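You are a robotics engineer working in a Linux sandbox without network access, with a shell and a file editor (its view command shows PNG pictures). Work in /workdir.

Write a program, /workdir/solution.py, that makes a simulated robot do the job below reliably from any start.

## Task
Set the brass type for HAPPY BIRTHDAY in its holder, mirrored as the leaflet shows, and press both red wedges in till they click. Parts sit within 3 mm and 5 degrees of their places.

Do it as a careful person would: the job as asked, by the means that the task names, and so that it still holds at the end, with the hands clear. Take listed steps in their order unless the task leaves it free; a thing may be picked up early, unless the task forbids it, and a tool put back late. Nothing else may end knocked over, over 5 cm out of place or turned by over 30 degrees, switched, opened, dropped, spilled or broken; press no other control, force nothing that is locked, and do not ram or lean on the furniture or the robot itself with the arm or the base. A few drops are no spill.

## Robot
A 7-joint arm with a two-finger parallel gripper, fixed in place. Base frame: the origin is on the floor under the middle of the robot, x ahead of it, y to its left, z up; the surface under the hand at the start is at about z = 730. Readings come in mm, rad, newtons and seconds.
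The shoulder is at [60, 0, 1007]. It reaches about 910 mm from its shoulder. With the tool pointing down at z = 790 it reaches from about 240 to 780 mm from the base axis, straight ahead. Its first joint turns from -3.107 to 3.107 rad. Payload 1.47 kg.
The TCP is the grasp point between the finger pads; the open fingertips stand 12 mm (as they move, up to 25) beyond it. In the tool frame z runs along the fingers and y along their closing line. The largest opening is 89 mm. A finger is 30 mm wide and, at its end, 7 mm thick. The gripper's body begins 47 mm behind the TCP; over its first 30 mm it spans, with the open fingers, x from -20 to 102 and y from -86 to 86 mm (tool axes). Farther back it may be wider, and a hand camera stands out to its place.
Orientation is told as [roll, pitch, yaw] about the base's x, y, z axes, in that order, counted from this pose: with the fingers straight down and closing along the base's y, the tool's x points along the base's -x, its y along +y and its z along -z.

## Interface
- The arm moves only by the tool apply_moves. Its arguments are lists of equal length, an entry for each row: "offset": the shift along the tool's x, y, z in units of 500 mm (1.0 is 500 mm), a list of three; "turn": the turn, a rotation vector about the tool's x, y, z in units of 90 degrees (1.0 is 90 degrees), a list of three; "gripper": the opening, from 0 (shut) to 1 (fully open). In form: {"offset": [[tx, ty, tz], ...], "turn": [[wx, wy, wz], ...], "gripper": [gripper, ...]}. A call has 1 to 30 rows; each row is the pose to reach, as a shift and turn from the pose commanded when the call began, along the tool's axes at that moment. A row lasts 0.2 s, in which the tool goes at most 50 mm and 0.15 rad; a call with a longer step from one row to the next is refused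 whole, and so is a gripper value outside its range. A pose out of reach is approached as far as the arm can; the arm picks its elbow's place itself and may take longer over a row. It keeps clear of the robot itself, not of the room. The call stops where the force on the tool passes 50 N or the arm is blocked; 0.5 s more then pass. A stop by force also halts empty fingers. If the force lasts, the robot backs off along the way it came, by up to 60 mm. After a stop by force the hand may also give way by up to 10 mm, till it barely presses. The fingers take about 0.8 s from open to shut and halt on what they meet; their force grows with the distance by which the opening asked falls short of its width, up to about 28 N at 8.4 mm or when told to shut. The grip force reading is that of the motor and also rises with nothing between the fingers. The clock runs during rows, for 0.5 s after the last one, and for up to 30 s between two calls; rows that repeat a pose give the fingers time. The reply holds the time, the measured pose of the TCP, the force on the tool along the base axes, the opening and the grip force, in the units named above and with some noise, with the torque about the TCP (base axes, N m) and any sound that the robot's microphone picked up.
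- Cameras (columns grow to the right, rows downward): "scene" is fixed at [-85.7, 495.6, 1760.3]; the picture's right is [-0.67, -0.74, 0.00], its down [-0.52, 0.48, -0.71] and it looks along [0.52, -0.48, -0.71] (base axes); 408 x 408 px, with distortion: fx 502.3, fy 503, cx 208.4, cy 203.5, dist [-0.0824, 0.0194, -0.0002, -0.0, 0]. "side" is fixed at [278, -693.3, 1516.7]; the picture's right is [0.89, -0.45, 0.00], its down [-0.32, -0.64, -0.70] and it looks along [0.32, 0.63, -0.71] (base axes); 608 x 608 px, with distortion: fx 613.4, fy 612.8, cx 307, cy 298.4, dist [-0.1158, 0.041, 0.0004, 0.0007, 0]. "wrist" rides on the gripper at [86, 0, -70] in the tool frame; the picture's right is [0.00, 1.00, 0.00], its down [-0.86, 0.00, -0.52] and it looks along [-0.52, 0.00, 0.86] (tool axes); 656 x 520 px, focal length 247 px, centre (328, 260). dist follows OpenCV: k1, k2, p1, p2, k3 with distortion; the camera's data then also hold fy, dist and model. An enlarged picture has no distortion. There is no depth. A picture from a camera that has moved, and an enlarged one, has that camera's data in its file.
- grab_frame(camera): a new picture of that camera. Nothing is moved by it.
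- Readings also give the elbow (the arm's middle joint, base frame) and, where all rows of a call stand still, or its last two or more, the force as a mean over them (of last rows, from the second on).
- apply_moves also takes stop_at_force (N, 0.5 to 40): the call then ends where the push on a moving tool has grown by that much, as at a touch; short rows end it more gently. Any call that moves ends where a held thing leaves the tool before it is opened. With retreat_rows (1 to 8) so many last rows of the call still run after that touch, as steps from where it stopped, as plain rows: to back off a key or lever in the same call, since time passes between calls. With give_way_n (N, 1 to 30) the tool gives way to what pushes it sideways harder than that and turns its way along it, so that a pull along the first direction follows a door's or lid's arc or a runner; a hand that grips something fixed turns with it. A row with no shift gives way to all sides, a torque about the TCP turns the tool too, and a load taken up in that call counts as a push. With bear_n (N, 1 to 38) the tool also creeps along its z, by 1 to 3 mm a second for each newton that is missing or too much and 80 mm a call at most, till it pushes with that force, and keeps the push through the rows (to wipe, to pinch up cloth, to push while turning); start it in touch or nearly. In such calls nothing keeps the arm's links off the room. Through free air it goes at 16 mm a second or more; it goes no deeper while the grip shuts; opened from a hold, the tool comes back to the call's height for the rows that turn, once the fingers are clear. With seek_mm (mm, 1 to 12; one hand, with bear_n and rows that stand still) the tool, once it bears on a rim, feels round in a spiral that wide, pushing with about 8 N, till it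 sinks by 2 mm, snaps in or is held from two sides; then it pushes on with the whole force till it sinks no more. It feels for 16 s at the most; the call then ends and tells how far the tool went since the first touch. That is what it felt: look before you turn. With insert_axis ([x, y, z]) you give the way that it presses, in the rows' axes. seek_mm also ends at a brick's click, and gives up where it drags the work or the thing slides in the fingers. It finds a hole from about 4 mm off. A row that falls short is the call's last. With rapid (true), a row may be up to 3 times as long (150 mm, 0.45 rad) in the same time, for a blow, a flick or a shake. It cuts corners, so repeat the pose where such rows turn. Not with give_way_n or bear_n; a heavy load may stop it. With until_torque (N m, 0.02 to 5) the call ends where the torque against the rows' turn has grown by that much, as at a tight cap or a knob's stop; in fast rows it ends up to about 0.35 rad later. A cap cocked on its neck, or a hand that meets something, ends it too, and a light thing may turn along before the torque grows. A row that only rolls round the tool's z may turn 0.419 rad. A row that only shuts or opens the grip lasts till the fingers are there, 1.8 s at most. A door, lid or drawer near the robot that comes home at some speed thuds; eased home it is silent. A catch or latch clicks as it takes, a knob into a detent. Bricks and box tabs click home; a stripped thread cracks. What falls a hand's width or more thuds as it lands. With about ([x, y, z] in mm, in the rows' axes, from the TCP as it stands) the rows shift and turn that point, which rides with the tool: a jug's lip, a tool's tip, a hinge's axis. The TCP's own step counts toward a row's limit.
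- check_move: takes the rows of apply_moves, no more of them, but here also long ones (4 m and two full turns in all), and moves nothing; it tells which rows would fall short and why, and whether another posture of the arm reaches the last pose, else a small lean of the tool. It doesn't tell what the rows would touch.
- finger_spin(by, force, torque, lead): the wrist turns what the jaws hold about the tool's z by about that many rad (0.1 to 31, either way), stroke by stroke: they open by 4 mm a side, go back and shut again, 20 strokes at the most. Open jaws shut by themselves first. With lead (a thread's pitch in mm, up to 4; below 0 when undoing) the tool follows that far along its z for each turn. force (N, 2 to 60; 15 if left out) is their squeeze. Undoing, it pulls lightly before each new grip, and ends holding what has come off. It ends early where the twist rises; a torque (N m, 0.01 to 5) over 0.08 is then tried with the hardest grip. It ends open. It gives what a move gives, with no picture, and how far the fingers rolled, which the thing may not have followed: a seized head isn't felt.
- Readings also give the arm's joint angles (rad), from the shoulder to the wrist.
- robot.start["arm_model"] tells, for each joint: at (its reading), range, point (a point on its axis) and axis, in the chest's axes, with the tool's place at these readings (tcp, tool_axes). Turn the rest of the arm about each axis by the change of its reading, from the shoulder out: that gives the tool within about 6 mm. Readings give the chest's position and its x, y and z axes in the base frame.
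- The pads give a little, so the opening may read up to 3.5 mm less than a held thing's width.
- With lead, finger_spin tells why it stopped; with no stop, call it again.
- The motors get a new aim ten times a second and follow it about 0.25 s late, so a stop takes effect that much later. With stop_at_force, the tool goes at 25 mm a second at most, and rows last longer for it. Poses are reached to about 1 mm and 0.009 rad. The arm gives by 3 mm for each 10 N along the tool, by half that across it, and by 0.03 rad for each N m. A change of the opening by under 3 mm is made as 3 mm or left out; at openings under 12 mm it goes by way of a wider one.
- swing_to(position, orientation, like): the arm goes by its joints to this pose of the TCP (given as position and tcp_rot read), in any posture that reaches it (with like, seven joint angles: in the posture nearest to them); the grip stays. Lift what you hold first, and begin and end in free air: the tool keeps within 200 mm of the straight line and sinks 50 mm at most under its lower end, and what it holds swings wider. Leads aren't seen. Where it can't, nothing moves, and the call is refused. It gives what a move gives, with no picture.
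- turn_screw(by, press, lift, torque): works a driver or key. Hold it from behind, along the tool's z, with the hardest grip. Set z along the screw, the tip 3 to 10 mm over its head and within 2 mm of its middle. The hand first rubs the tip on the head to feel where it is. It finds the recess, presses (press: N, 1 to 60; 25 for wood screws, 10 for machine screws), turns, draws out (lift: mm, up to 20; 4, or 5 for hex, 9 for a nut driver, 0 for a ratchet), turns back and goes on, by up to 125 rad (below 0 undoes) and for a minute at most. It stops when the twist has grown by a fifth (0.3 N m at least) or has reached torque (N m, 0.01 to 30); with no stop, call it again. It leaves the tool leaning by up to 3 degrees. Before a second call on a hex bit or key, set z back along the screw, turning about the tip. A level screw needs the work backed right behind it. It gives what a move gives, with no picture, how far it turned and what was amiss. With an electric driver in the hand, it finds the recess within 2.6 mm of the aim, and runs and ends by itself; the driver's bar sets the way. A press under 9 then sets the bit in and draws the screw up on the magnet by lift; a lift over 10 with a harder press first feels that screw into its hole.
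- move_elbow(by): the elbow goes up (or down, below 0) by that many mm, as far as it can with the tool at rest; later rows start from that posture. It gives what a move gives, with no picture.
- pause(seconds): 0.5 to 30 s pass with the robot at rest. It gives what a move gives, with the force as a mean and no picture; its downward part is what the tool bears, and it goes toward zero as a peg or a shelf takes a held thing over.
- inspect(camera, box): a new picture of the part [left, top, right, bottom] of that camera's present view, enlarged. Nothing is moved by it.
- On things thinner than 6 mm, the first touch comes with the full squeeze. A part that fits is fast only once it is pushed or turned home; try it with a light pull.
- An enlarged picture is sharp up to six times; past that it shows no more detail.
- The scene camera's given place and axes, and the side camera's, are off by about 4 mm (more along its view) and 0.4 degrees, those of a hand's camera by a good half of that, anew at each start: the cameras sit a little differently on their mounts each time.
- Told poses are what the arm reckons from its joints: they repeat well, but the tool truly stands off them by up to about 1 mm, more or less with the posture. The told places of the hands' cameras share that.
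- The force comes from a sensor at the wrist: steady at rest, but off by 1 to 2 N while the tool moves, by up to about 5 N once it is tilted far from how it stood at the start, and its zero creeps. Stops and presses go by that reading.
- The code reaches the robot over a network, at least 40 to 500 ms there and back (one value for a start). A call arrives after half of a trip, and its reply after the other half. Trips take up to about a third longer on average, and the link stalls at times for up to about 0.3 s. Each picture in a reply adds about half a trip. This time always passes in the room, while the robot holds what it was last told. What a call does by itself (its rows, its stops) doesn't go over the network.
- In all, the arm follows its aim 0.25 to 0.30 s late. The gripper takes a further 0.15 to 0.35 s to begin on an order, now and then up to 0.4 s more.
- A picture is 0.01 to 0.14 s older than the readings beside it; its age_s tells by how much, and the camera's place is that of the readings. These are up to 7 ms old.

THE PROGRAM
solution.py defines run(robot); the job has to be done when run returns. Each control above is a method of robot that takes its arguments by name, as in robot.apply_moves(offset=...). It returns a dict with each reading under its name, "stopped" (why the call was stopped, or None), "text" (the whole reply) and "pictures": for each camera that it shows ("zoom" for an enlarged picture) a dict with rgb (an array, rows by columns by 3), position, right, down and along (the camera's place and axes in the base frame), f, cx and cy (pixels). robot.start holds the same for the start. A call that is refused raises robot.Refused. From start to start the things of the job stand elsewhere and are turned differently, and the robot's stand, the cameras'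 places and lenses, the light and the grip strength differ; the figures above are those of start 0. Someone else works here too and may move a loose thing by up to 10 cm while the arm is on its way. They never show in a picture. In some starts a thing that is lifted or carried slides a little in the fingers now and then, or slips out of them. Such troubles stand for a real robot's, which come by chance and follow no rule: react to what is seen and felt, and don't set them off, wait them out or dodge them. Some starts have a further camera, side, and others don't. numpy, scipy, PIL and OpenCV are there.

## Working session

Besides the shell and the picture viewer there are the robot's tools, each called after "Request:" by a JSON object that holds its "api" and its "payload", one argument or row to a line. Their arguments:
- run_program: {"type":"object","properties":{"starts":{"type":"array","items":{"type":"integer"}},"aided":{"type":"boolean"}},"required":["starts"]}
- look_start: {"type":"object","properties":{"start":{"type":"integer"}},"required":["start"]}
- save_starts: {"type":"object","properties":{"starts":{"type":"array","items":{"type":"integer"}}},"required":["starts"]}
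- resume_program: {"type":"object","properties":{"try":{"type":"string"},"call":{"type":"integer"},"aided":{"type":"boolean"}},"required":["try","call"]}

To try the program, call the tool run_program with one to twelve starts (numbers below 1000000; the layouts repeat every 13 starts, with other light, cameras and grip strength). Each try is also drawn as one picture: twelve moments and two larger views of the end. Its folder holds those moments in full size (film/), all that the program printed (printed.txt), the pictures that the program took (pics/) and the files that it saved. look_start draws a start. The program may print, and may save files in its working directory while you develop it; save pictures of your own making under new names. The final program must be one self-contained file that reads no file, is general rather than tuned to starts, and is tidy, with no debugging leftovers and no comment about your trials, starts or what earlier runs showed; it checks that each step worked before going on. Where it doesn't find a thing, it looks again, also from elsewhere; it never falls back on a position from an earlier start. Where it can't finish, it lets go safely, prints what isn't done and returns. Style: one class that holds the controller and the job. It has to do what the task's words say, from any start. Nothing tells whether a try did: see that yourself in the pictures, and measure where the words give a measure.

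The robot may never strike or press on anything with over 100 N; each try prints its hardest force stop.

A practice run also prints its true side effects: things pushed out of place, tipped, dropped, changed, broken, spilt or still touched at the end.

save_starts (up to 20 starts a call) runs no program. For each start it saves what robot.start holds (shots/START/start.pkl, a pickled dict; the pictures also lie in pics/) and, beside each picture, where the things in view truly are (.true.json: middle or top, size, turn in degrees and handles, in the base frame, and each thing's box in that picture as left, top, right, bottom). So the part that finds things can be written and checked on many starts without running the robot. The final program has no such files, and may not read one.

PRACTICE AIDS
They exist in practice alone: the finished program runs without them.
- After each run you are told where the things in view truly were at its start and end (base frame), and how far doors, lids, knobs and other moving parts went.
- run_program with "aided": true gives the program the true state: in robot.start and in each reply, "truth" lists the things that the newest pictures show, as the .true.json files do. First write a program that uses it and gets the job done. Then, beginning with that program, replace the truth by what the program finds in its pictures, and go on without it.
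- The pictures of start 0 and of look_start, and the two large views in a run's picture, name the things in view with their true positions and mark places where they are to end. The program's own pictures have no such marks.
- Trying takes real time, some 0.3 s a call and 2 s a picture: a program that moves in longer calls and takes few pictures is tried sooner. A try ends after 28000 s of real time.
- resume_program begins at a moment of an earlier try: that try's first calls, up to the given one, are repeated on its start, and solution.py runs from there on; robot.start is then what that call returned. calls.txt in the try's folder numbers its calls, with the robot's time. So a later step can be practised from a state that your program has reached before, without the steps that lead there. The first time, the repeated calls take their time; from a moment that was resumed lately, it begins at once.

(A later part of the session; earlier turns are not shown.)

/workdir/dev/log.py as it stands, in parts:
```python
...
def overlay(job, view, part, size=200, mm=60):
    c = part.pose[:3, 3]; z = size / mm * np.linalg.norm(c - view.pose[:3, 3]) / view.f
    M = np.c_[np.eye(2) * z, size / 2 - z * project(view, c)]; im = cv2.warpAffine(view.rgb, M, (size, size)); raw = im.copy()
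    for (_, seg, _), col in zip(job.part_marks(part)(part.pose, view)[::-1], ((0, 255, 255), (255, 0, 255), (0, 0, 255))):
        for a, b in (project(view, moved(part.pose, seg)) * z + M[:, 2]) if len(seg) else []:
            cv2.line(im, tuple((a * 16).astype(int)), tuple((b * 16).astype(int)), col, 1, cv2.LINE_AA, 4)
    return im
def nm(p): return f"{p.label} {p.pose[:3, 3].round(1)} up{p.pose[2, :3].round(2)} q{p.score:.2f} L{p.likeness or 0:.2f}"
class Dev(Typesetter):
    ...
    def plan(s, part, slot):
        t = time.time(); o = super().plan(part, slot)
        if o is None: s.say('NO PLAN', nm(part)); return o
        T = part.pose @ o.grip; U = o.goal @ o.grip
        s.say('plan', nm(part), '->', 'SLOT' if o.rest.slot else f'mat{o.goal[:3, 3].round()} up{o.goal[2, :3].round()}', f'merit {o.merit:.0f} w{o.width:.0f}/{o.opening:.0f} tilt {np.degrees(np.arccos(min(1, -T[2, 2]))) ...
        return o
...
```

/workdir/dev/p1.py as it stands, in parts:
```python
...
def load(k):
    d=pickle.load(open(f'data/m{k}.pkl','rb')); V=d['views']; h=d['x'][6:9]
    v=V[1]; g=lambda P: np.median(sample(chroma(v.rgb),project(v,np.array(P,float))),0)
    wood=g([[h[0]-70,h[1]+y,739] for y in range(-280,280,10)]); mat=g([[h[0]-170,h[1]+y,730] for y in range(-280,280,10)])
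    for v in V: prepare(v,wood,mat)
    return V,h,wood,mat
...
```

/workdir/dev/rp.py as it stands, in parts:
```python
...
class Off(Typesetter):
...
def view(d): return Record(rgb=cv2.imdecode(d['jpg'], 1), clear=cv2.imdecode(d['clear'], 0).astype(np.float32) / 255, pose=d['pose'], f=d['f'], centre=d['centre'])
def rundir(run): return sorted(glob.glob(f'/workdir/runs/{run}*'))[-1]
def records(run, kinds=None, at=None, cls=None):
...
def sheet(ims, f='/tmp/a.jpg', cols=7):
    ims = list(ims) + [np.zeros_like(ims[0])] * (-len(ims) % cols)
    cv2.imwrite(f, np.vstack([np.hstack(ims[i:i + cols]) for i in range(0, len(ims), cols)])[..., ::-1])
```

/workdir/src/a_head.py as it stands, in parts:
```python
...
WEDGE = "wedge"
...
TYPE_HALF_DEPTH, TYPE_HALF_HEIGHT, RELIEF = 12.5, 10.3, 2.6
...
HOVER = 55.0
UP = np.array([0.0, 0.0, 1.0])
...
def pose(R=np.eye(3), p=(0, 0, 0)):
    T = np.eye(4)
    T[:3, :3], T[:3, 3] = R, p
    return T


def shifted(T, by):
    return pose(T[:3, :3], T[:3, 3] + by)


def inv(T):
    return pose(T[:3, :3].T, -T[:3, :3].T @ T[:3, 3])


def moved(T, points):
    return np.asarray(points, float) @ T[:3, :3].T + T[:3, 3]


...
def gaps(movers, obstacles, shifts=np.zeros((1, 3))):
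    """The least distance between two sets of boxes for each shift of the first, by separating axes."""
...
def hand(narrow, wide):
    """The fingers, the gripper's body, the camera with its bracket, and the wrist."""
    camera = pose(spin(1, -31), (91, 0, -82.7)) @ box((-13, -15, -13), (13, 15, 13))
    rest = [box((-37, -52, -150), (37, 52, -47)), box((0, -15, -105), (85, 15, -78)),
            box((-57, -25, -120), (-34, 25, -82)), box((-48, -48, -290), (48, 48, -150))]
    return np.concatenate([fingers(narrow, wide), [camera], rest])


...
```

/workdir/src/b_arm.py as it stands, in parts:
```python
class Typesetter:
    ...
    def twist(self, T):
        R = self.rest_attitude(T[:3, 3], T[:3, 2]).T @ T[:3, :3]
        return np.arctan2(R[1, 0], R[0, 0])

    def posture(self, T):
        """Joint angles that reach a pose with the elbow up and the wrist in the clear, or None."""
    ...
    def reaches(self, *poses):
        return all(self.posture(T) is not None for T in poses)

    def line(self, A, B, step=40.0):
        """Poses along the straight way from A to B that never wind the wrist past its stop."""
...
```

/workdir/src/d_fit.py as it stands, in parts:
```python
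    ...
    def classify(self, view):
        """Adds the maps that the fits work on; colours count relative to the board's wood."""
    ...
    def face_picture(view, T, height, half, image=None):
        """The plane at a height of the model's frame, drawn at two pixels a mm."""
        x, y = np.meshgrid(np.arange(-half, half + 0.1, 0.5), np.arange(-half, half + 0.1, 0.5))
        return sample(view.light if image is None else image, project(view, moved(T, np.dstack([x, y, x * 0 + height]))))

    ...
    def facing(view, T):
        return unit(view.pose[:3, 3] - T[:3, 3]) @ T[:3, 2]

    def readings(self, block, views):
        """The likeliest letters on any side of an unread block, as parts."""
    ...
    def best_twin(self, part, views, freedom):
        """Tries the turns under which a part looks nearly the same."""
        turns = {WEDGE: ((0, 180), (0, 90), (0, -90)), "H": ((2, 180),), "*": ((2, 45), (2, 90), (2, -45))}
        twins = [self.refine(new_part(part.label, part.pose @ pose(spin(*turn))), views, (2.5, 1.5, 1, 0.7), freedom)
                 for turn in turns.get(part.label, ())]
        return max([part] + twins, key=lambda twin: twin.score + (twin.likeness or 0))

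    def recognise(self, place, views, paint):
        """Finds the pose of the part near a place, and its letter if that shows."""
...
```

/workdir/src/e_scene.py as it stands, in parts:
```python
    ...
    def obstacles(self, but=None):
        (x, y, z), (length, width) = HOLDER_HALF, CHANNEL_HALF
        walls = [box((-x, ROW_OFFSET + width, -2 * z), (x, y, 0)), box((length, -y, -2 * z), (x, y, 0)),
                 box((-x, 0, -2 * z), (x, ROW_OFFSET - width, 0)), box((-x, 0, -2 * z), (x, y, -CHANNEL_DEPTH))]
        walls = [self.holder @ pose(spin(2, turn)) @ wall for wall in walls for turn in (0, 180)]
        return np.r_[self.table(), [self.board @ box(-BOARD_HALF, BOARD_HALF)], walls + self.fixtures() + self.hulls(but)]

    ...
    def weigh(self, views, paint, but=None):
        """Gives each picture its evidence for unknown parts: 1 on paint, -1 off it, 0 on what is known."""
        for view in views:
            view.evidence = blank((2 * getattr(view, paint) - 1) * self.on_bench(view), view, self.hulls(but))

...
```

```bash
cd /workdir && cat >> dev/rp.py <<'EOF'
def states(run):
    out = {}
    with open(rundir(run) + '/states.pkl', 'rb') as f:
        while True:
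            try: n, d = pickle.load(f)
            except EOFError: return out
            s = Off(); s.__dict__.update(d); s.__dict__.update(pickle.load(open(rundir(run) + '/bench.pkl', 'rb'))); s.reading = dict(width=89.); out[n] = s
EOF
cat > /tmp/t.py <<'EOF'
exec(open('dev/rp.py').read())
for run,n,lab in (('025_start12',612,'R'),('025_start2',527,'A'),('025_start12',1005,'wedge')):
    s=states(run)[n]; slot=s.current; part=[p for p in s.parts if p.label==lab][0]
    o=s.plan(part,slot); goal=part.pose@o.grip@pose(p=-UP*HOVER)
    print(run,n,'tw',s.twist(s.aim),s.twist(goal),goal[:3,3],goal[:3,2],s.posture(goal))
    mv=hand(o.opening,89); ob=s.obstacles()
    print(' room',gaps(s.aim@mv,ob),gaps(goal@mv,ob))
    for up in (0,15,50,120):
        G=shifted(goal,UP*up); A=shifted(s.aim,UP*up)
        L=s.line(A,G); print(up,''.join('#' if s.reaches(T) else '.' for T in L),min(gaps(T@mv,ob)[0] for T in L).round(1),gaps(G@mv,ob).round(1))
EOF
python /tmp/t.py
```

```text
025_start12 612 tw 2.945869632594324 -0.21988353409327535 [ 421.75 -209.66  801.46] [ 0.67 -0.21 -0.71] [-0.57  0.05  0.03  2.62  2.63  0.34 -2.82]
 room [59.32] [42.76]
0 ######................####### 31.2 [42.8]
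15 #######................###### 46.2 [54.2]
50 ###########...............### 79.0 [79.]
120 ####################......... 135.9 [142.9]
025_start2 527 tw 1.8668666381693988 -0.2570948235738711 [464.32  21.69 801.09] [ 0.67  0.22 -0.71] [ 0.    0.02  0.03  2.67  2.56  0.36 -2.79]
 room [45.47] [42.71]
0 #########.......#### 21.5 [42.7]
15 #########........### 35.5 [54.2]
50 ###########.......## 68.5 [79.]
120 ###############..... 138.2 [141.2]
025_start12 1005 tw -1.3600348155567272 -0.22346538232034968 [ 639.92 -101.95  796.65] [ 0.86  0.04 -0.5 ] [-0.29  0.47  0.07  2.16  2.7   0.56 -2.93]
 room [45.67] [16.44]
0 #######...........# -3.1 [16.4]
15 #######...........# 11.9 [29.4]
50 ########.......#### 46.9 [59.7]
120 ##########......### 116.9 [121.2]
```

```bash
cd /workdir && cat > /tmp/t.py <<'EOF'
exec(open('dev/rp.py').read())
ims=[]
class O(Off):
    def refine(s,*a,**k):
        r=super().refine(*a,**k); s.fits.append(r); return r
for run,at in (('025_start12',None),):
  for n,kind,s,(part,) in records(run,['look_round'],cls=O):
    if n>340 or part.pose[1,3]<-200 and part.pose[0,3]<600: continue
    s.fits=[]; V=[s.classify(v) for v in s.views]; s.weigh(V,part.paint,part); p=s.recognise(part.pose[:3,3],V,part.paint)
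    print(n,nm(p),p.half*2,[(str(r.label)[0],round(float(r.score),2),round(float(r.likeness or 0),2)) for r in s.fits])
    ims+=([overlay(s,v,p,175,60) for v in V]+[np.zeros((175,175,3),np.uint8)]*4)[:4]
sheet(ims,cols=8)
EOF
python /tmp/t.py
```

```text
145 None [ 764.6 -254.7  742.7] up[ 0.  1. -0.] q0.74 L0.00 [27.18 25.09 20.94] [('N', 0.74, 0.0), ('N', 0.56, 0.0)]
161 None [ 755.8 -132.7  736. ] up[-1. -0. -0.] q0.75 L0.00 [11.82 25.67 20.99] [('N', 0.75, 0.0), ('N', 0.56, 0.0), ('I', 0.25, 0.69), ('I', 0.33, 0.56)]
183 * [401.  320.9 742.6] up[0. 1. 0.] q0.75 L0.84 [27.2 25.  20.6] [('N', 0.79, 0.0), ('N', 0.79, 0.0), ('*', 0.75, 0.84), ('*', 0.3, 0.76), ('*', 0.56, 0.78), ('*', 0.32, 0.73)]
262 None [400.9 320.7 743.8] up[-0. -1. -0.] q0.79 L0.00 [27.05 25.34 20.5 ] [('N', 0.79, 0.0), ('N', 0.79, 0.0), ('*', 0.56, 0.79), ('*', 0.56, 0.79)]
302 None [400.4 320.2 743.8] up[-0. -1. -0.] q0.85 L0.00 [26.98 25.35 20.48] [('N', 0.85, 0.0), ('N', 0.85, 0.0), ('*', 0.78, 0.58), ('I', 0.29, 0.51), ('*', 0.78, 0.58), ('I', 0.29, 0.51)]
324 None [419.9 239.7 744.7] up[ 1. -0. -0.] q0.80 L0.00 [27.17 25.23 20.46] [('N', 0.8, 0.0), ('N', 0.8, 0.0), ('*', 0.57, 0.79), ('*', 0.57, 0.79)]
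```

View /tmp/a.jpg

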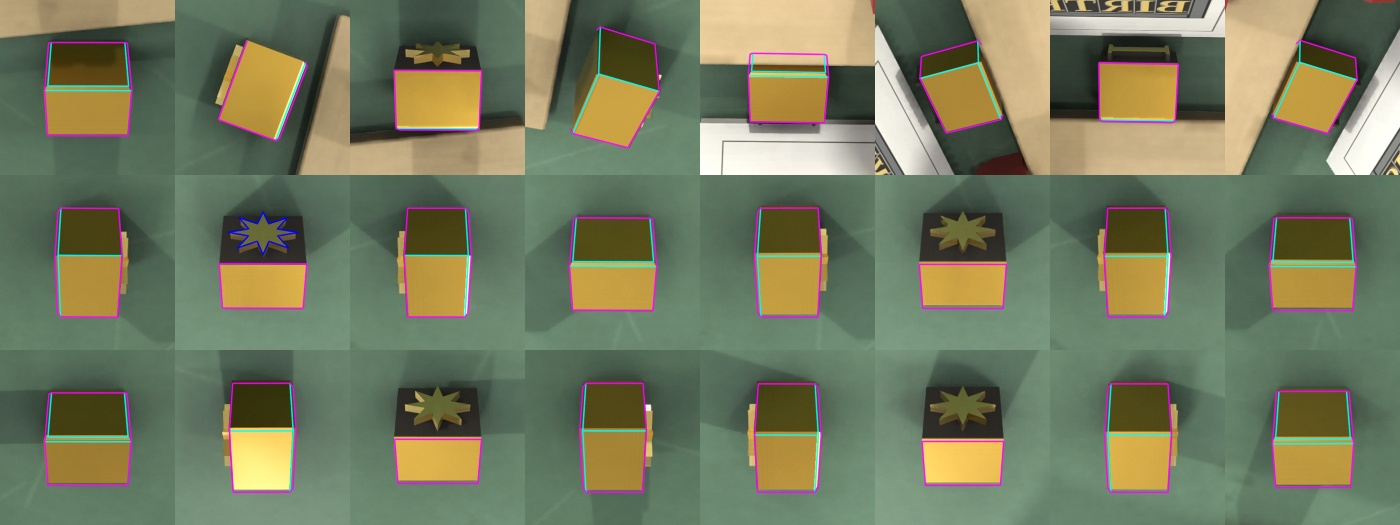

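```bash
cd /workdir && cat > /tmp/t.py <<'EOF'
exec(open('dev/rp.py').read())
def lk(s,part,view,mode):
    picture = s.face_picture(view, part.pose, part.half[2] + RELIEF, 11.5)
    st = s.stencils[part.label]; m=(47-st.shape[1])//2; picture=picture[:,m:47-m]
    eye = moved(inv(part.pose), view.pose[:3,3]); sh = 2*RELIEF*eye[:2]/eye[2]
    walls = np.max([cv2.warpAffine(st,np.c_[np.eye(2),sh*t],st.shape[::-1]) for t in (1/3,2/3,1)],0)-st
    if mode&1: picture=np.log(picture+10)
    if mode&2: return cv2.matchTemplate(picture,st,cv2.TM_CCOEFF_NORMED,mask=(walls<80).astype(np.uint8)).max()
    return cv2.matchTemplate(picture,st,cv2.TM_CCOEFF_NORMED).max()
R=[];Wr=[];names=[]
for run in ('025_start12','025_start0','025_start2','025_start10'):
  for n,kind,s,args in records(run,['relocate','look_round']):
    part=args[0]; V=[s.classify(v) for v in s.views]
    if not V or part.label==WEDGE: continue
    if kind=='look_round':
        s.weigh(V,part.paint,part); part=s.recognise(part.pose[:3,3],V,part.paint)
    elif part.label: part=s.refine(part,V,(4,2.5,1.5,1,.7),(2.5,2.5,.5,.005,.005,.08))
    if part.label is None and part.half.max()<13.2: continue
    G=[s.refine(g,V,(2.5,1.5,1,.7,.7),[3,3,3,.2,.2,.2]) for g in s.readings(part,V)]
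    if part.label is None:
        G=[s.best_twin(g,V,[3,3,3,.2,.2,.2]) for g in G if g.label=='*']
        if not G: continue
        part=G[0]
    v=max(V,key=lambda v:s.facing(v,part.pose))
    if s.facing(v,part.pose)<.35: continue
    R.append([lk(s,part,v,m) for m in range(4)]+[part.score]); names.append((run[4:],n,kind[:4],part.label))
    for g in G:
        if g.label!=part.label and s.facing(v,g.pose)>.35: Wr.append([lk(s,g,v,m) for m in range(4)]+[g.score-part.score,ord(g.label),ord(part.label)])
R=np.array(R);Wr=np.array(Wr)
print(len(R),np.percentile(R,[0,2,5,25,50],axis=0)); print(len(Wr),np.percentile(Wr[:,:5],[100,98,95,75,50],axis=0))
for i in np.argsort(R[:,3])[:8]: print(names[i],R[i])
for i in np.argsort(-Wr[:,3])[:10]: print(chr(int(Wr[i,5])),'for',chr(int(Wr[i,6])),Wr[i,:5])
EOF
time python /tmp/t.py
```

```text
121 [[0.49 0.44 0.39 0.34 0.59]
 [0.56 0.56 0.55 0.51 0.66]
 [0.66 0.62 0.64 0.62 0.72]
 [0.83 0.79 0.83 0.81 0.82]
 [0.9  0.86 0.92 0.88 0.9 ]]
207 [[ 0.96  0.95  0.97  0.97  0.25]
 [ 0.94  0.93  0.95  0.95 -0.05]
 [ 0.89  0.87  0.92  0.89 -0.08]
 [ 0.77  0.73  0.77  0.74 -0.16]
 [ 0.67  0.63  0.67  0.64 -0.25]]
('start12', 272, 'look', 'R') [0.49 0.44 0.39 0.34 0.83]
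('start12', 817, 'look', 'R') [0.54 0.5  0.45 0.4  0.83]
('start12', 657, 'look', 'R') [0.61 0.57 0.53 0.48 0.82]
('start12', 764, 'look', 'R') [0.65 0.61 0.58 0.54 0.82]
('start2', 757, 'look', 'A') [0.59 0.56 0.58 0.55 0.81]
('start12', 501, 'look', 'R') [0.7  0.66 0.64 0.6  0.81]
('start2', 566, 'look', 'A') [0.66 0.62 0.66 0.62 0.82]
('start12', 280, 'look', 'I') [0.68 0.69 0.63 0.65 0.8 ]
I for T [ 0.96  0.95  0.97  0.97 -0.23]
I for T [ 0.94  0.93  0.96  0.96 -0.27]
I for T [ 0.94  0.93  0.95  0.96 -0.3 ]
I for T [ 0.94  0.93  0.95  0.95 -0.28]
I for D [ 0.94  0.92  0.97  0.95 -0.43]
I for P [ 0.9   0.87  0.94  0.93 -0.43]
I for P [ 0.89  0.87  0.94  0.92 -0.19]
I for H [ 0.93  0.93  0.93  0.92 -0.26]
I for D [ 0.92  0.86  0.96  0.92 -0.46]
I for R [ 0.88  0.81  0.95  0.92 -0.51]
real	0m34.418s
user	0m33.840s
sys	0m0.620s
```

```bash
cd /workdir && ls && wc -l src/*.py && cat src/a_head.py src/b_arm.py
```

```text
build.py
data
dev
o.sh
pics
runs
shots
solution.py
src
start0
sub.py
tr.py
  236 src/a_head.py
  153 src/b_arm.py
   65 src/c_eye.py
  247 src/d_fit.py
  227 src/e_scene.py
  135 src/f_plan.py
  227 src/g_job.py
 1290 total
"""Sets the brass type for HAPPY BIRTHDAY in its holder and locks both rows with the red wedges.

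Lengths are in mm and poses are 4x4 matrices in the base frame. In a part's own frame x runs along
its row, y points to the head of its letter and z to its face. The holder's frame has the same axes
as the parts that are set in it, and lies in the middle of its rim.
"""
import itertools
from types import SimpleNamespace as Record

import cv2
import numpy as np
from scipy.spatial.transform import Rotation

ROWS = ("*HAPPY*", "BIRTHDAY")
WEDGE = "wedge"

# Body width and mirrored outline (in 0.1 mm, counters after the bars) of each kind of type.
GLYPHS = {
    "*": (27.2, "113,0 47,19 80,80 19,47 0,113 -19,47 -80,80 -47,19 -113,0 -47,-19 -80,-80 -19,-47 "
                "0,-113 19,-47 80,-80 47,-19"),
    "A": (21.5, "-20,102 -85,-83 -100,-89 -100,-102 -17,-102 -17,-89 -37,-84 -21,-37 49,-37 64,-84 "
                "43,-88 43,-102 100,-102 100,-89 86,-83 22,102 | 13,65 41,-15 -14,-15"),
    "B": (19.5, "89,102 -24,102 -49,96 -68,83 -76,67 -76,42 -66,24 -46,8 -78,-7 -89,-28 -89,-58 "
                "-73,-85 -57,-94 -27,-102 89,-102 89,-88 65,-83 65,84 89,89 | 19,-5 19,-82 -15,-82 "
                "-37,-69 -41,-45 -37,-18 -20,-5 | 18,82 18,17 -15,17 -27,34 -27,67 -11,82"),
    "D": (20.7, "96,102 -17,102 -51,92 -74,75 -92,40 -97,-2 -92,-40 -67,-82 -41,-97 -17,-102 96,-102 "
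                "96,-89 73,-83 73,84 96,89 | 25,82 25,-81 -13,-81 -32,-69 -42,-49 -46,-14 -46,30 "
                "-36,57 -23,72 -6,82"),
    "E": (17.9, "82,102 -72,102 -72,50 -55,50 -51,82 15,82 15,13 -28,13 -32,33 -48,33 -48,-29 -33,-29 "
                "-27,-8 15,-8 15,-81 -59,-81 -67,-44 -83,-44 -79,-102 82,-102 82,-88 60,-83 60,84 82,89"),
    "H": (20.9, "-97,102 -97,89 -76,84 -76,-84 -97,-89 -97,-102 -11,-102 -11,-89 -32,-84 -32,-7 32,-7 "
                "32,-84 11,-89 11,-102 97,-102 97,-89 76,-84 76,84 97,89 97,102 11,102 11,89 32,84 "
                "32,13 -32,13 -32,84 -11,89 -11,102"),
    "I": (12.0, "-53,102 -53,89 -27,84 -27,-84 -53,-89 -53,-102 53,-102 53,-89 27,-84 27,84 53,89 53,102"),
    "K": (21.5, "-83,102 -83,90 -61,83 -10,27 -84,-84 -98,-88 -98,-102 -41,-102 21,-7 34,-20 34,-84 "
                "11,-89 11,-102 98,-102 98,-89 76,-84 76,84 98,89 98,102 13,102 13,89 34,84 34,9 "
                "-37,85 -24,89 -24,102"),
    "P": (18.3, "85,102 -32,102 -60,91 -78,73 -85,50 -83,17 -64,-10 -43,-21 12,-22 12,-84 -20,-89 "
                "-20,-102 83,-102 83,-89 61,-84 61,84 85,89 | 12,82 12,-3 -19,0 -34,20 -34,61 -26,75 "
                "-11,82"),
    "R": (19.9, "92,102 -5,102 -32,96 -51,83 -62,59 -62,28 -55,8 -32,-15 -73,-82 -92,-89 -92,-102 "
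                "-36,-102 11,-16 29,-16 29,-84 9,-89 9,-102 92,-102 92,-89 72,-84 72,84 92,89 | -6,81 "
                "28,81 28,4 0,4 -17,17 -21,48 -16,72"),
    "T": (19.0, "-89,102 -89,44 -73,44 -68,81 -22,81 -22,-84 -50,-89 -50,-102 50,-102 50,-89 22,-84 "
                "22,81 68,81 73,44 89,44 89,102"),
    "Y": (20.4, "97,102 2,102 2,89 24,84 -15,8 -53,84 -32,89 -32,102 -97,102 -97,89 -77,83 -25,-22 "
                "-25,-84 -54,-89 -54,-102 49,-102 49,-89 21,-84 21,-24 76,83 97,89"),
}
TYPE_HALF_DEPTH, TYPE_HALF_HEIGHT, RELIEF = 12.5, 10.3, 2.6
WEDGE_LEVELS = ((-10, 3.85, 11.5), (-3.1, 6.85, 12.5), (9, 6.85, 12.5), (10, 5.85, 11.5))

TABLE_GUESS = 730.0
BOARD_HALF = np.array([330.0, 125.0, 4.5])
HOLDER_HALF = np.array([95.0, 43.2, 9.0])
CHANNEL_HALF, CHANNEL_DEPTH, ROW_OFFSET = (85.0, 13.15), 10.0, 22.15
LEAFLET_HALF_WIDTH, LEAFLET_HEIGHT, LEAFLET_LEAN = 210.0, 300.0, 25.0
WOOD_MINUS_MAT = np.array([0.35, -0.09], np.float32)

FULL_OPENING = 89.0
HOVER = 55.0

UP = np.array([0.0, 0.0, 1.0])
DOWNWARD = np.diag([-1.0, 1.0, -1.0])
CORNERS = np.array(list(itertools.product((-1.0, 1.0), repeat=3)))
QUARTER_TURNS = Rotation.create_group("O").as_matrix().round()
BENCH_GRID = np.stack(np.meshgrid(np.arange(100.0, 1000, 4), np.arange(-800.0, 800, 4), 0.0, indexing="ij"), -1)[:, :, 0]


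def unit(v):
    return v / np.maximum(np.linalg.norm(v, axis=-1, keepdims=True), 1e-9)


def ramp(x, zero, one):
    return np.clip((x - zero) / (one - zero), 0, 1)


def rot(vector):
    return Rotation.from_rotvec(vector).as_matrix()


def spin(axis, degrees):
    return rot(np.eye(3)[axis] * np.radians(degrees))


def rotvec(R):
    return Rotation.from_matrix(R).as_rotvec()


def pose(R=np.eye(3), p=(0, 0, 0)):
    T = np.eye(4)
    T[:3, :3], T[:3, 3] = R, p
    return T


def shifted(T, by):
    return pose(T[:3, :3], T[:3, 3] + by)


def inv(T):
    return pose(T[:3, :3].T, -T[:3, :3].T @ T[:3, 3])


def moved(T, points):
    return np.asarray(points, float) @ T[:3, :3].T + T[:3, 3]


def attitude(yaw, tilt=0.0):
    """Tool axes; at yaw 180 the camera is on the far side, and a positive tilt lifts that side."""
    return spin(2, yaw) @ spin(1, tilt) @ DOWNWARD


def difference(A, B):
    """The distance and the angle in degrees between two poses."""
    return np.linalg.norm(A[:3, 3] - B[:3, 3]), np.degrees(np.linalg.norm(rotvec(A[:3, :3].T @ B[:3, :3])))


def turn_between(a, b):
    axis = np.cross(a, b)
    return rot(unit(axis) * np.arctan2(np.linalg.norm(axis), a @ b))


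def box(low, high):
    """A box as the matrix that maps CORNERS to its corners."""
    return pose(np.diag(np.abs(np.subtract(high, low)) / 2), np.add(high, low) / 2)


def gaps(movers, obstacles, shifts=np.zeros((1, 3))):
    """The least distance between two sets of boxes for each shift of the first, by separating axes."""
    a, b = np.broadcast_arrays(movers[:, None, :3, :3].swapaxes(2, 3), obstacles[None, :, :3, :3].swapaxes(2, 3))
    edges = np.concatenate([a, b], 2).reshape(-1, 6, 3)
    across = np.cross(edges[:, :3, None], edges[:, None, 3:]).reshape(-1, 9, 3) + 1e-6
    axes = unit(np.concatenate([edges, across], 1))
    extent = np.abs(axes @ edges.swapaxes(1, 2)).sum(2)
    apart = axes @ (movers[:, None, :3, 3] - obstacles[None, :, :3, 3]).reshape(-1, 3, 1)
    nominal = (np.abs(apart[..., 0]) - extent).max(1)
    near = nominal <= max(nominal.min(), np.linalg.norm(shifts, axis=1).max() + 20)
    return (np.abs(apart[near] + axes[near] @ shifts.T) - extent[near, :, None]).max(1).min(0)


def fingertip(opening):
    """How far the fingers reach beyond the TCP."""
    return np.sqrt(55 ** 2 - (opening / 2 - 9.035) ** 2) - 30.04


def fingers(narrow, wide):
    """The space that the fingers sweep between two openings, as boxes in the tool frame."""
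    tip, inner, outer = fingertip(narrow), narrow / 2, wide / 2
    links = ((15.2, 7, -25, tip), (8, 14, -25, tip - 8.5), (14, 50, -70, -25))
    return np.array([box((-x, side * inner, back), (x, side * (outer + thickness), front))
                     for x, thickness, back, front in links for side in (1, -1)])


def hand(narrow, wide):
    """The fingers, the gripper's body, the camera with its bracket, and the wrist."""
    camera = pose(spin(1, -31), (91, 0, -82.7)) @ box((-13, -15, -13), (13, 15, 13))
    rest = [box((-37, -52, -150), (37, 52, -47)), box((0, -15, -105), (85, 15, -78)),
            box((-57, -25, -120), (-34, 25, -82)), box((-48, -48, -290), (48, 48, -150))]
    return np.concatenate([fingers(narrow, wide), [camera], rest])


def solid(levels):
    """A convex body from its rectangular sections (z, half x, half y); its top is the last face."""
    points = np.array([(a * x, b * y, z) for z, x, y in levels for a, b in ((1, 1), (-1, 1), (-1, -1), (1, -1))])
    top = len(points) - 4
    sides = [(k + i, k + (i + 1) % 4, k + 4 + (i + 1) % 4, k + 4 + i) for k in range(0, top, 4) for i in range(4)]
    faces = np.array([(3, 2, 1, 0)] + sides + [range(top, top + 4)])
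    owner = {(face[i], face[(i + 1) % 4]): k for k, face in enumerate(faces) for i in range(4)}
    edges = np.array([edge for edge in owner if edge[0] < edge[1]])
    left, right = np.array([(owner[a, b], owner[b, a]) for a, b in edges]).T
    normals = unit(np.cross(points[faces[:, 2]] - points[faces[:, 0]], points[faces[:, 3]] - points[faces[:, 1]]))
    return Record(points=points, faces=faces, edges=edges, left=left, right=right, normals=normals)


def new_part(label, T, half=None):
    """A wedge, a piece of type, or (label None) a piece of type that has not been read yet."""
    if label == WEDGE:
        body = solid(WEDGE_LEVELS)
    else:
        x, y, z = half if label is None else (GLYPHS[label][0] / 2, TYPE_HALF_DEPTH, TYPE_HALF_HEIGHT)
        body = solid([(-z, x - 1, y - 1), (1 - z, x, y), (z, x, y)])
    half = body.points.max(0)
    return Record(label=label, pose=T, body=body, half=half, hull=box(-half, half + UP * RELIEF * (label in GLYPHS)),
                  paint="red" if label == WEDGE else "brass", score=0.0, likeness=None,
                  flat=False, staged=False, studied=False)


def outlines(label):
    return [np.array([p.split(",") for p in ring.split()], float) / 10 for ring in GLYPHS[label][1].split("|")]


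def pieces(segments, length):
    """Cuts line segments into pieces of about the given length."""
    cuts = [np.linspace(a, b, max(1, round(np.linalg.norm(np.subtract(b, a)) / length)) + 1) for a, b in segments]
    return np.array([pair for cut in cuts for pair in zip(cut[:-1], cut[1:])]).reshape(-1, 2, 3)


def rim(half_x, half_y, z=0.0):
    ring = np.array([(half_x, half_y, z), (-half_x, half_y, z), (-half_x, -half_y, z), (half_x, -half_y, z)])
    return list(zip(ring, np.roll(ring, -1, 0)))


def silhouette(shape, eye, face_shows=True, least=0.0):
    """The edges that bound a body as seen from a point, and how squarely each face is seen."""
    facing = (unit(eye - shape.points[shape.faces[:, 0]]) * shape.normals).sum(1)
    facing[-1] = facing[-1] if face_shows else -1
    segments, left, right = shape.points[shape.edges], facing[shape.left], facing[shape.right]
    return np.r_[segments[(left > least) & (right <= 0)], segments[(right > least) & (left <= 0), ::-1]], facing


def project(view, points):
    local = (points - view.pose[:3, 3]) @ view.pose[:3, :3]
    return view.centre + view.f * local[..., :2] / np.maximum(local[..., 2:], 1)


def sample(image, pixels):
    grid = pixels.reshape(len(pixels), -1, 2).astype(np.float32)
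    values = cv2.remap(image, grid, None, cv2.INTER_LINEAR, borderMode=cv2.BORDER_REPLICATE)
    return values.reshape(pixels.shape[:-1] + image.shape[2:])


def blank(image, view, boxes, margin=1.5):
    """Zeroes the part of a picture that boxes cover."""
    for B in boxes:
        corners = moved(B, CORNERS * (1 + margin / np.linalg.norm(B[:3, :3], axis=0)))
        if moved(inv(view.pose), corners)[:, 2].max() > 20:
            pixels = project(view, corners).clip(-30000, 30000).round().astype(np.int32)
            cv2.fillConvexPoly(image, cv2.convexHull(pixels), 0)
    return image


def chroma(rgb):
    """Log ratios of red and blue to green, which neither shade nor exposure change."""
    logs = np.log(cv2.GaussianBlur(rgb.astype(np.float32), (0, 0), 0.8) + 4)
    return logs[..., [0, 2]] - logs[..., 1:2]


class Typesetter:
    """The controller and the job. A step that fails raises RuntimeError and is tried afresh."""

    def __init__(self, robot):
        self.robot, self.reading = robot, robot.start
        self.aim, self.opening = self.measured(), FULL_OPENING
        self.arm = {name: np.array(value) for name, value in robot.start["arm_model"].items()}
        self.chest = pose(np.array(robot.start["chest axes"]).T, robot.start["chest position"])
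        self.shoulder = moved(self.chest, self.arm["point"][0])
        self.mount = pose(spin(1, -31.1) @ spin(2, 90), (85.7, 0, -70.2))
        self.rng = np.random.default_rng(0)
        self.stencils = {label: self.stencil(label) for label in GLYPHS}
        self.wood = self.board = self.holder = self.leaflet = None
        self.bench = self.spots = None
        self.parts, self.held, self.grip = [], None, None
        self.slots = self.lay_out()
        self.current = self.slots[0]

    # ---------------------------------------------------------------- the arm

    def measured(self):
        return pose(Rotation.from_euler("xyz", self.reading["tcp_rot"]).as_matrix() @ DOWNWARD, self.reading["position"])

    def forward(self, q):
        """The tool's pose, and the joints' places and axes, at given joint angles."""
        T, points, axes = self.chest, [], []
        turns = rot(self.arm["axis"] * (q - self.arm["at"])[:, None])
        for R, point, axis in zip(turns, self.arm["point"], self.arm["axis"]):
            points.append(moved(T, point))
            axes.append(T[:3, :3] @ axis)
            T = T @ pose(R, point - R @ point)
        return T @ pose(self.arm["tool_axes"].T, self.arm["tcp"]), np.array(points), np.array(axes)

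    def bearing(self, p):
        return np.arctan2(p[1] - self.shoulder[1], p[0] - self.shoulder[0])

    def rest_attitude(self, p, z):
        """The tool's axes with the last joint at about the middle of its range."""
        return turn_between(-UP, z) @ attitude(180 + np.degrees(self.bearing(p)))

    def twist(self, T):
        R = self.rest_attitude(T[:3, 3], T[:3, 2]).T @ T[:3, :3]
        return np.arctan2(R[1, 0], R[0, 0])

    def posture(self, T):
        """Joint angles that reach a pose with the elbow up and the wrist in the clear, or None."""
        q = np.array([self.bearing(T[:3, 3]), 0.5, 0, 1.7, 0, 0.9, self.twist(T)])
        low, high = self.arm["range"].T + [[0.1], [-0.1]]
        low[[3, 5]], weight = (0.5, 0.15), np.array([1, 1, 0.2, 1, 1, 1, 1])
        for _ in range(30):
            tool, points, axes = self.forward(q)
            error = np.r_[(T[:3, 3] - tool[:3, 3]) / 300, rotvec(T[:3, :3] @ tool[:3, :3].T)]
            if np.abs(error).max() < 2e-3:
                return q if points[5, 2] > TABLE_GUESS + 120 and abs(q[2]) < 0.6 else None
            J = np.r_[np.cross(axes, tool[:3, 3] - points).T / 300, axes.T] * weight
            step = weight * (J.T @ np.linalg.solve(J @ J.T + 1e-3 * np.eye(6), error))
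            q = np.clip(q + step / max(1, np.abs(step).max() / 0.4), low, high)
        return None

    def reaches(self, *poses):
        return all(self.posture(T) is not None for T in poses)

    def line(self, A, B, step=40.0):
        """Poses along the straight way from A to B that never wind the wrist past its stop."""
        a, b = self.twist(A), self.twist(B)
        lean = np.arccos(np.clip(A[:3, 2] @ B[:3, 2], -1, 1))
        angle = np.hypot(abs(b - a - self.bearing(B[:3, 3]) + self.bearing(A[:3, 3])), lean) + 0.3 * lean
        count = int(np.ceil(max(difference(A, B)[0] / step, angle * 340 / step, 1)))
        path = []
        for s in np.arange(1, count + 1) / count:
            p, z = (1 - s) * A[:3, 3] + s * B[:3, 3], unit((1 - s) * A[:3, 2] + s * B[:3, 2])
            path.append(pose(self.rest_attitude(p, z) @ rot(UP * ((1 - s) * a + s * b)), p))
        return path

    def follow(self, path, opening=None, **options):
        """Runs through poses, one a row; tells whether the last one was reached."""
        self.opening = self.opening if opening is None else opening
        for first in range(0, len(path), 30):
            rows = [inv(self.aim) @ T for T in path[first:first + 30]]
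            self.reading = self.robot.apply_moves(offset=[(T[:3, 3] / 500).tolist() for T in rows],
                                                  turn=[(rotvec(T[:3, :3]) / (np.pi / 2)).tolist() for T in rows],
                                                  gripper=[float(min(self.opening / FULL_OPENING, 1))] * len(rows),
                                                  **options)
            self.aim = self.aim @ rows[-1]
            distance, angle = difference(self.aim, self.measured())
            if self.reading["stopped"] or distance > 4 or angle > 2.5:
                self.aim = self.measured()
                return False
        return True

    def move(self, path, opening=None):
        if not self.follow(path + path[-1:], opening):
            raise RuntimeError(f"the arm stopped on its way ({self.reading['stopped']})")

    def feel(self, goal, force=8.0):
        """Goes straight to a pose, slowly at the end, unless it meets something; tells how far it fell short."""
        way = difference(self.aim, goal)[0]
        near = shifted(goal, (self.aim - goal)[:3, 3] * min(1, 6 / max(way, 1)))
        self.follow(self.line(self.aim, near, 20)[:None if way > 6 else 0] + self.line(near, goal, 2) + [goal], stop_at_force=force)
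        return difference(self.measured(), goal)[0]

    def set_opening(self, opening):
        self.follow([self.aim] * 2, opening)

    def swing(self, T):
        orientation = Rotation.from_matrix(T[:3, :3] @ DOWNWARD).as_euler("xyz")
        self.reading = self.robot.swing_to(position=T[:3, 3].tolist(), orientation=orientation.tolist(),
                                           like=self.posture(T).tolist())
        self.aim = T

    def unwind(self):
        """Draws the hand up and in, and takes the arm by its joints to its usual posture."""
        raised = shifted(self.aim, UP * np.clip(TABLE_GUESS + 250 - self.aim[2, 3], 0, 80))
        p = self.shoulder + 440 * unit((self.aim[:3, 3] - self.shoulder) * (1, 1, 0)) - 30 * UP
        clear = pose(self.rest_attitude(p, -UP), p)
        self.follow(self.line(self.aim, raised) + self.line(raised, pose(raised[:3, :3], p)))
        self.swing(clear)

    def mend_posture(self):
        """Undoes the drift of the elbow and of the wrist that long moves bring about."""
        q = np.array(self.reading["joint angles"])
        sideways = unit(np.cross(UP, self.forward(q)[1][5] - self.shoulder))
        if abs(q[2]) > 1.4 or abs(q[4]) > 2 or q[5] < 0:
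            self.unwind()
        elif abs(sideways @ (self.reading["elbow"] - self.shoulder)) > 50:
            self.reading = self.robot.move_elbow(by=300)

    def travel(self, goal, opening=None):
        """Goes to a pose by the shortest way that keeps the hand and its load clear of everything."""
        if self.held is None:
            self.mend_posture()
            movers = hand(*sorted((self.reading["width"], self.opening if opening is None else opening)))
        else:
            movers = np.r_[hand(self.reading["width"], self.reading["width"]), [inv(self.grip) @ self.held.hull]]
        obstacles = self.obstacles(self.held)

        def room(T):
            return gaps(T @ movers, obstacles)[0]

        def aside(T, up, inward):
            return shifted(T, up * UP - inward * unit((T[:3, 3] - self.shoulder) * (1, 1, 0)))

        needed = min(room(self.aim), room(goal), 15) - 1
        detours = ((0, 0), (15, 0), (50, 0), (30, 70), (120, 120))
        for first, last in sorted(itertools.product(detours, repeat=2), key=np.sum):
            stops = [self.aim] + [aside(T, *by) for T, by in ((self.aim, first), (goal, last)) if any(by)] + [goal]
            legs = list(zip(stops, stops[1:]))
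            if all(room(T) > needed for leg in legs for T in self.line(*leg, 14)):
                path = [T for leg in legs for T in self.line(*leg) + [leg[1]]]
                if self.reaches(*path[::3]):
                    return self.move(path[:-1], opening)
        raise RuntimeError("no clear way")
```

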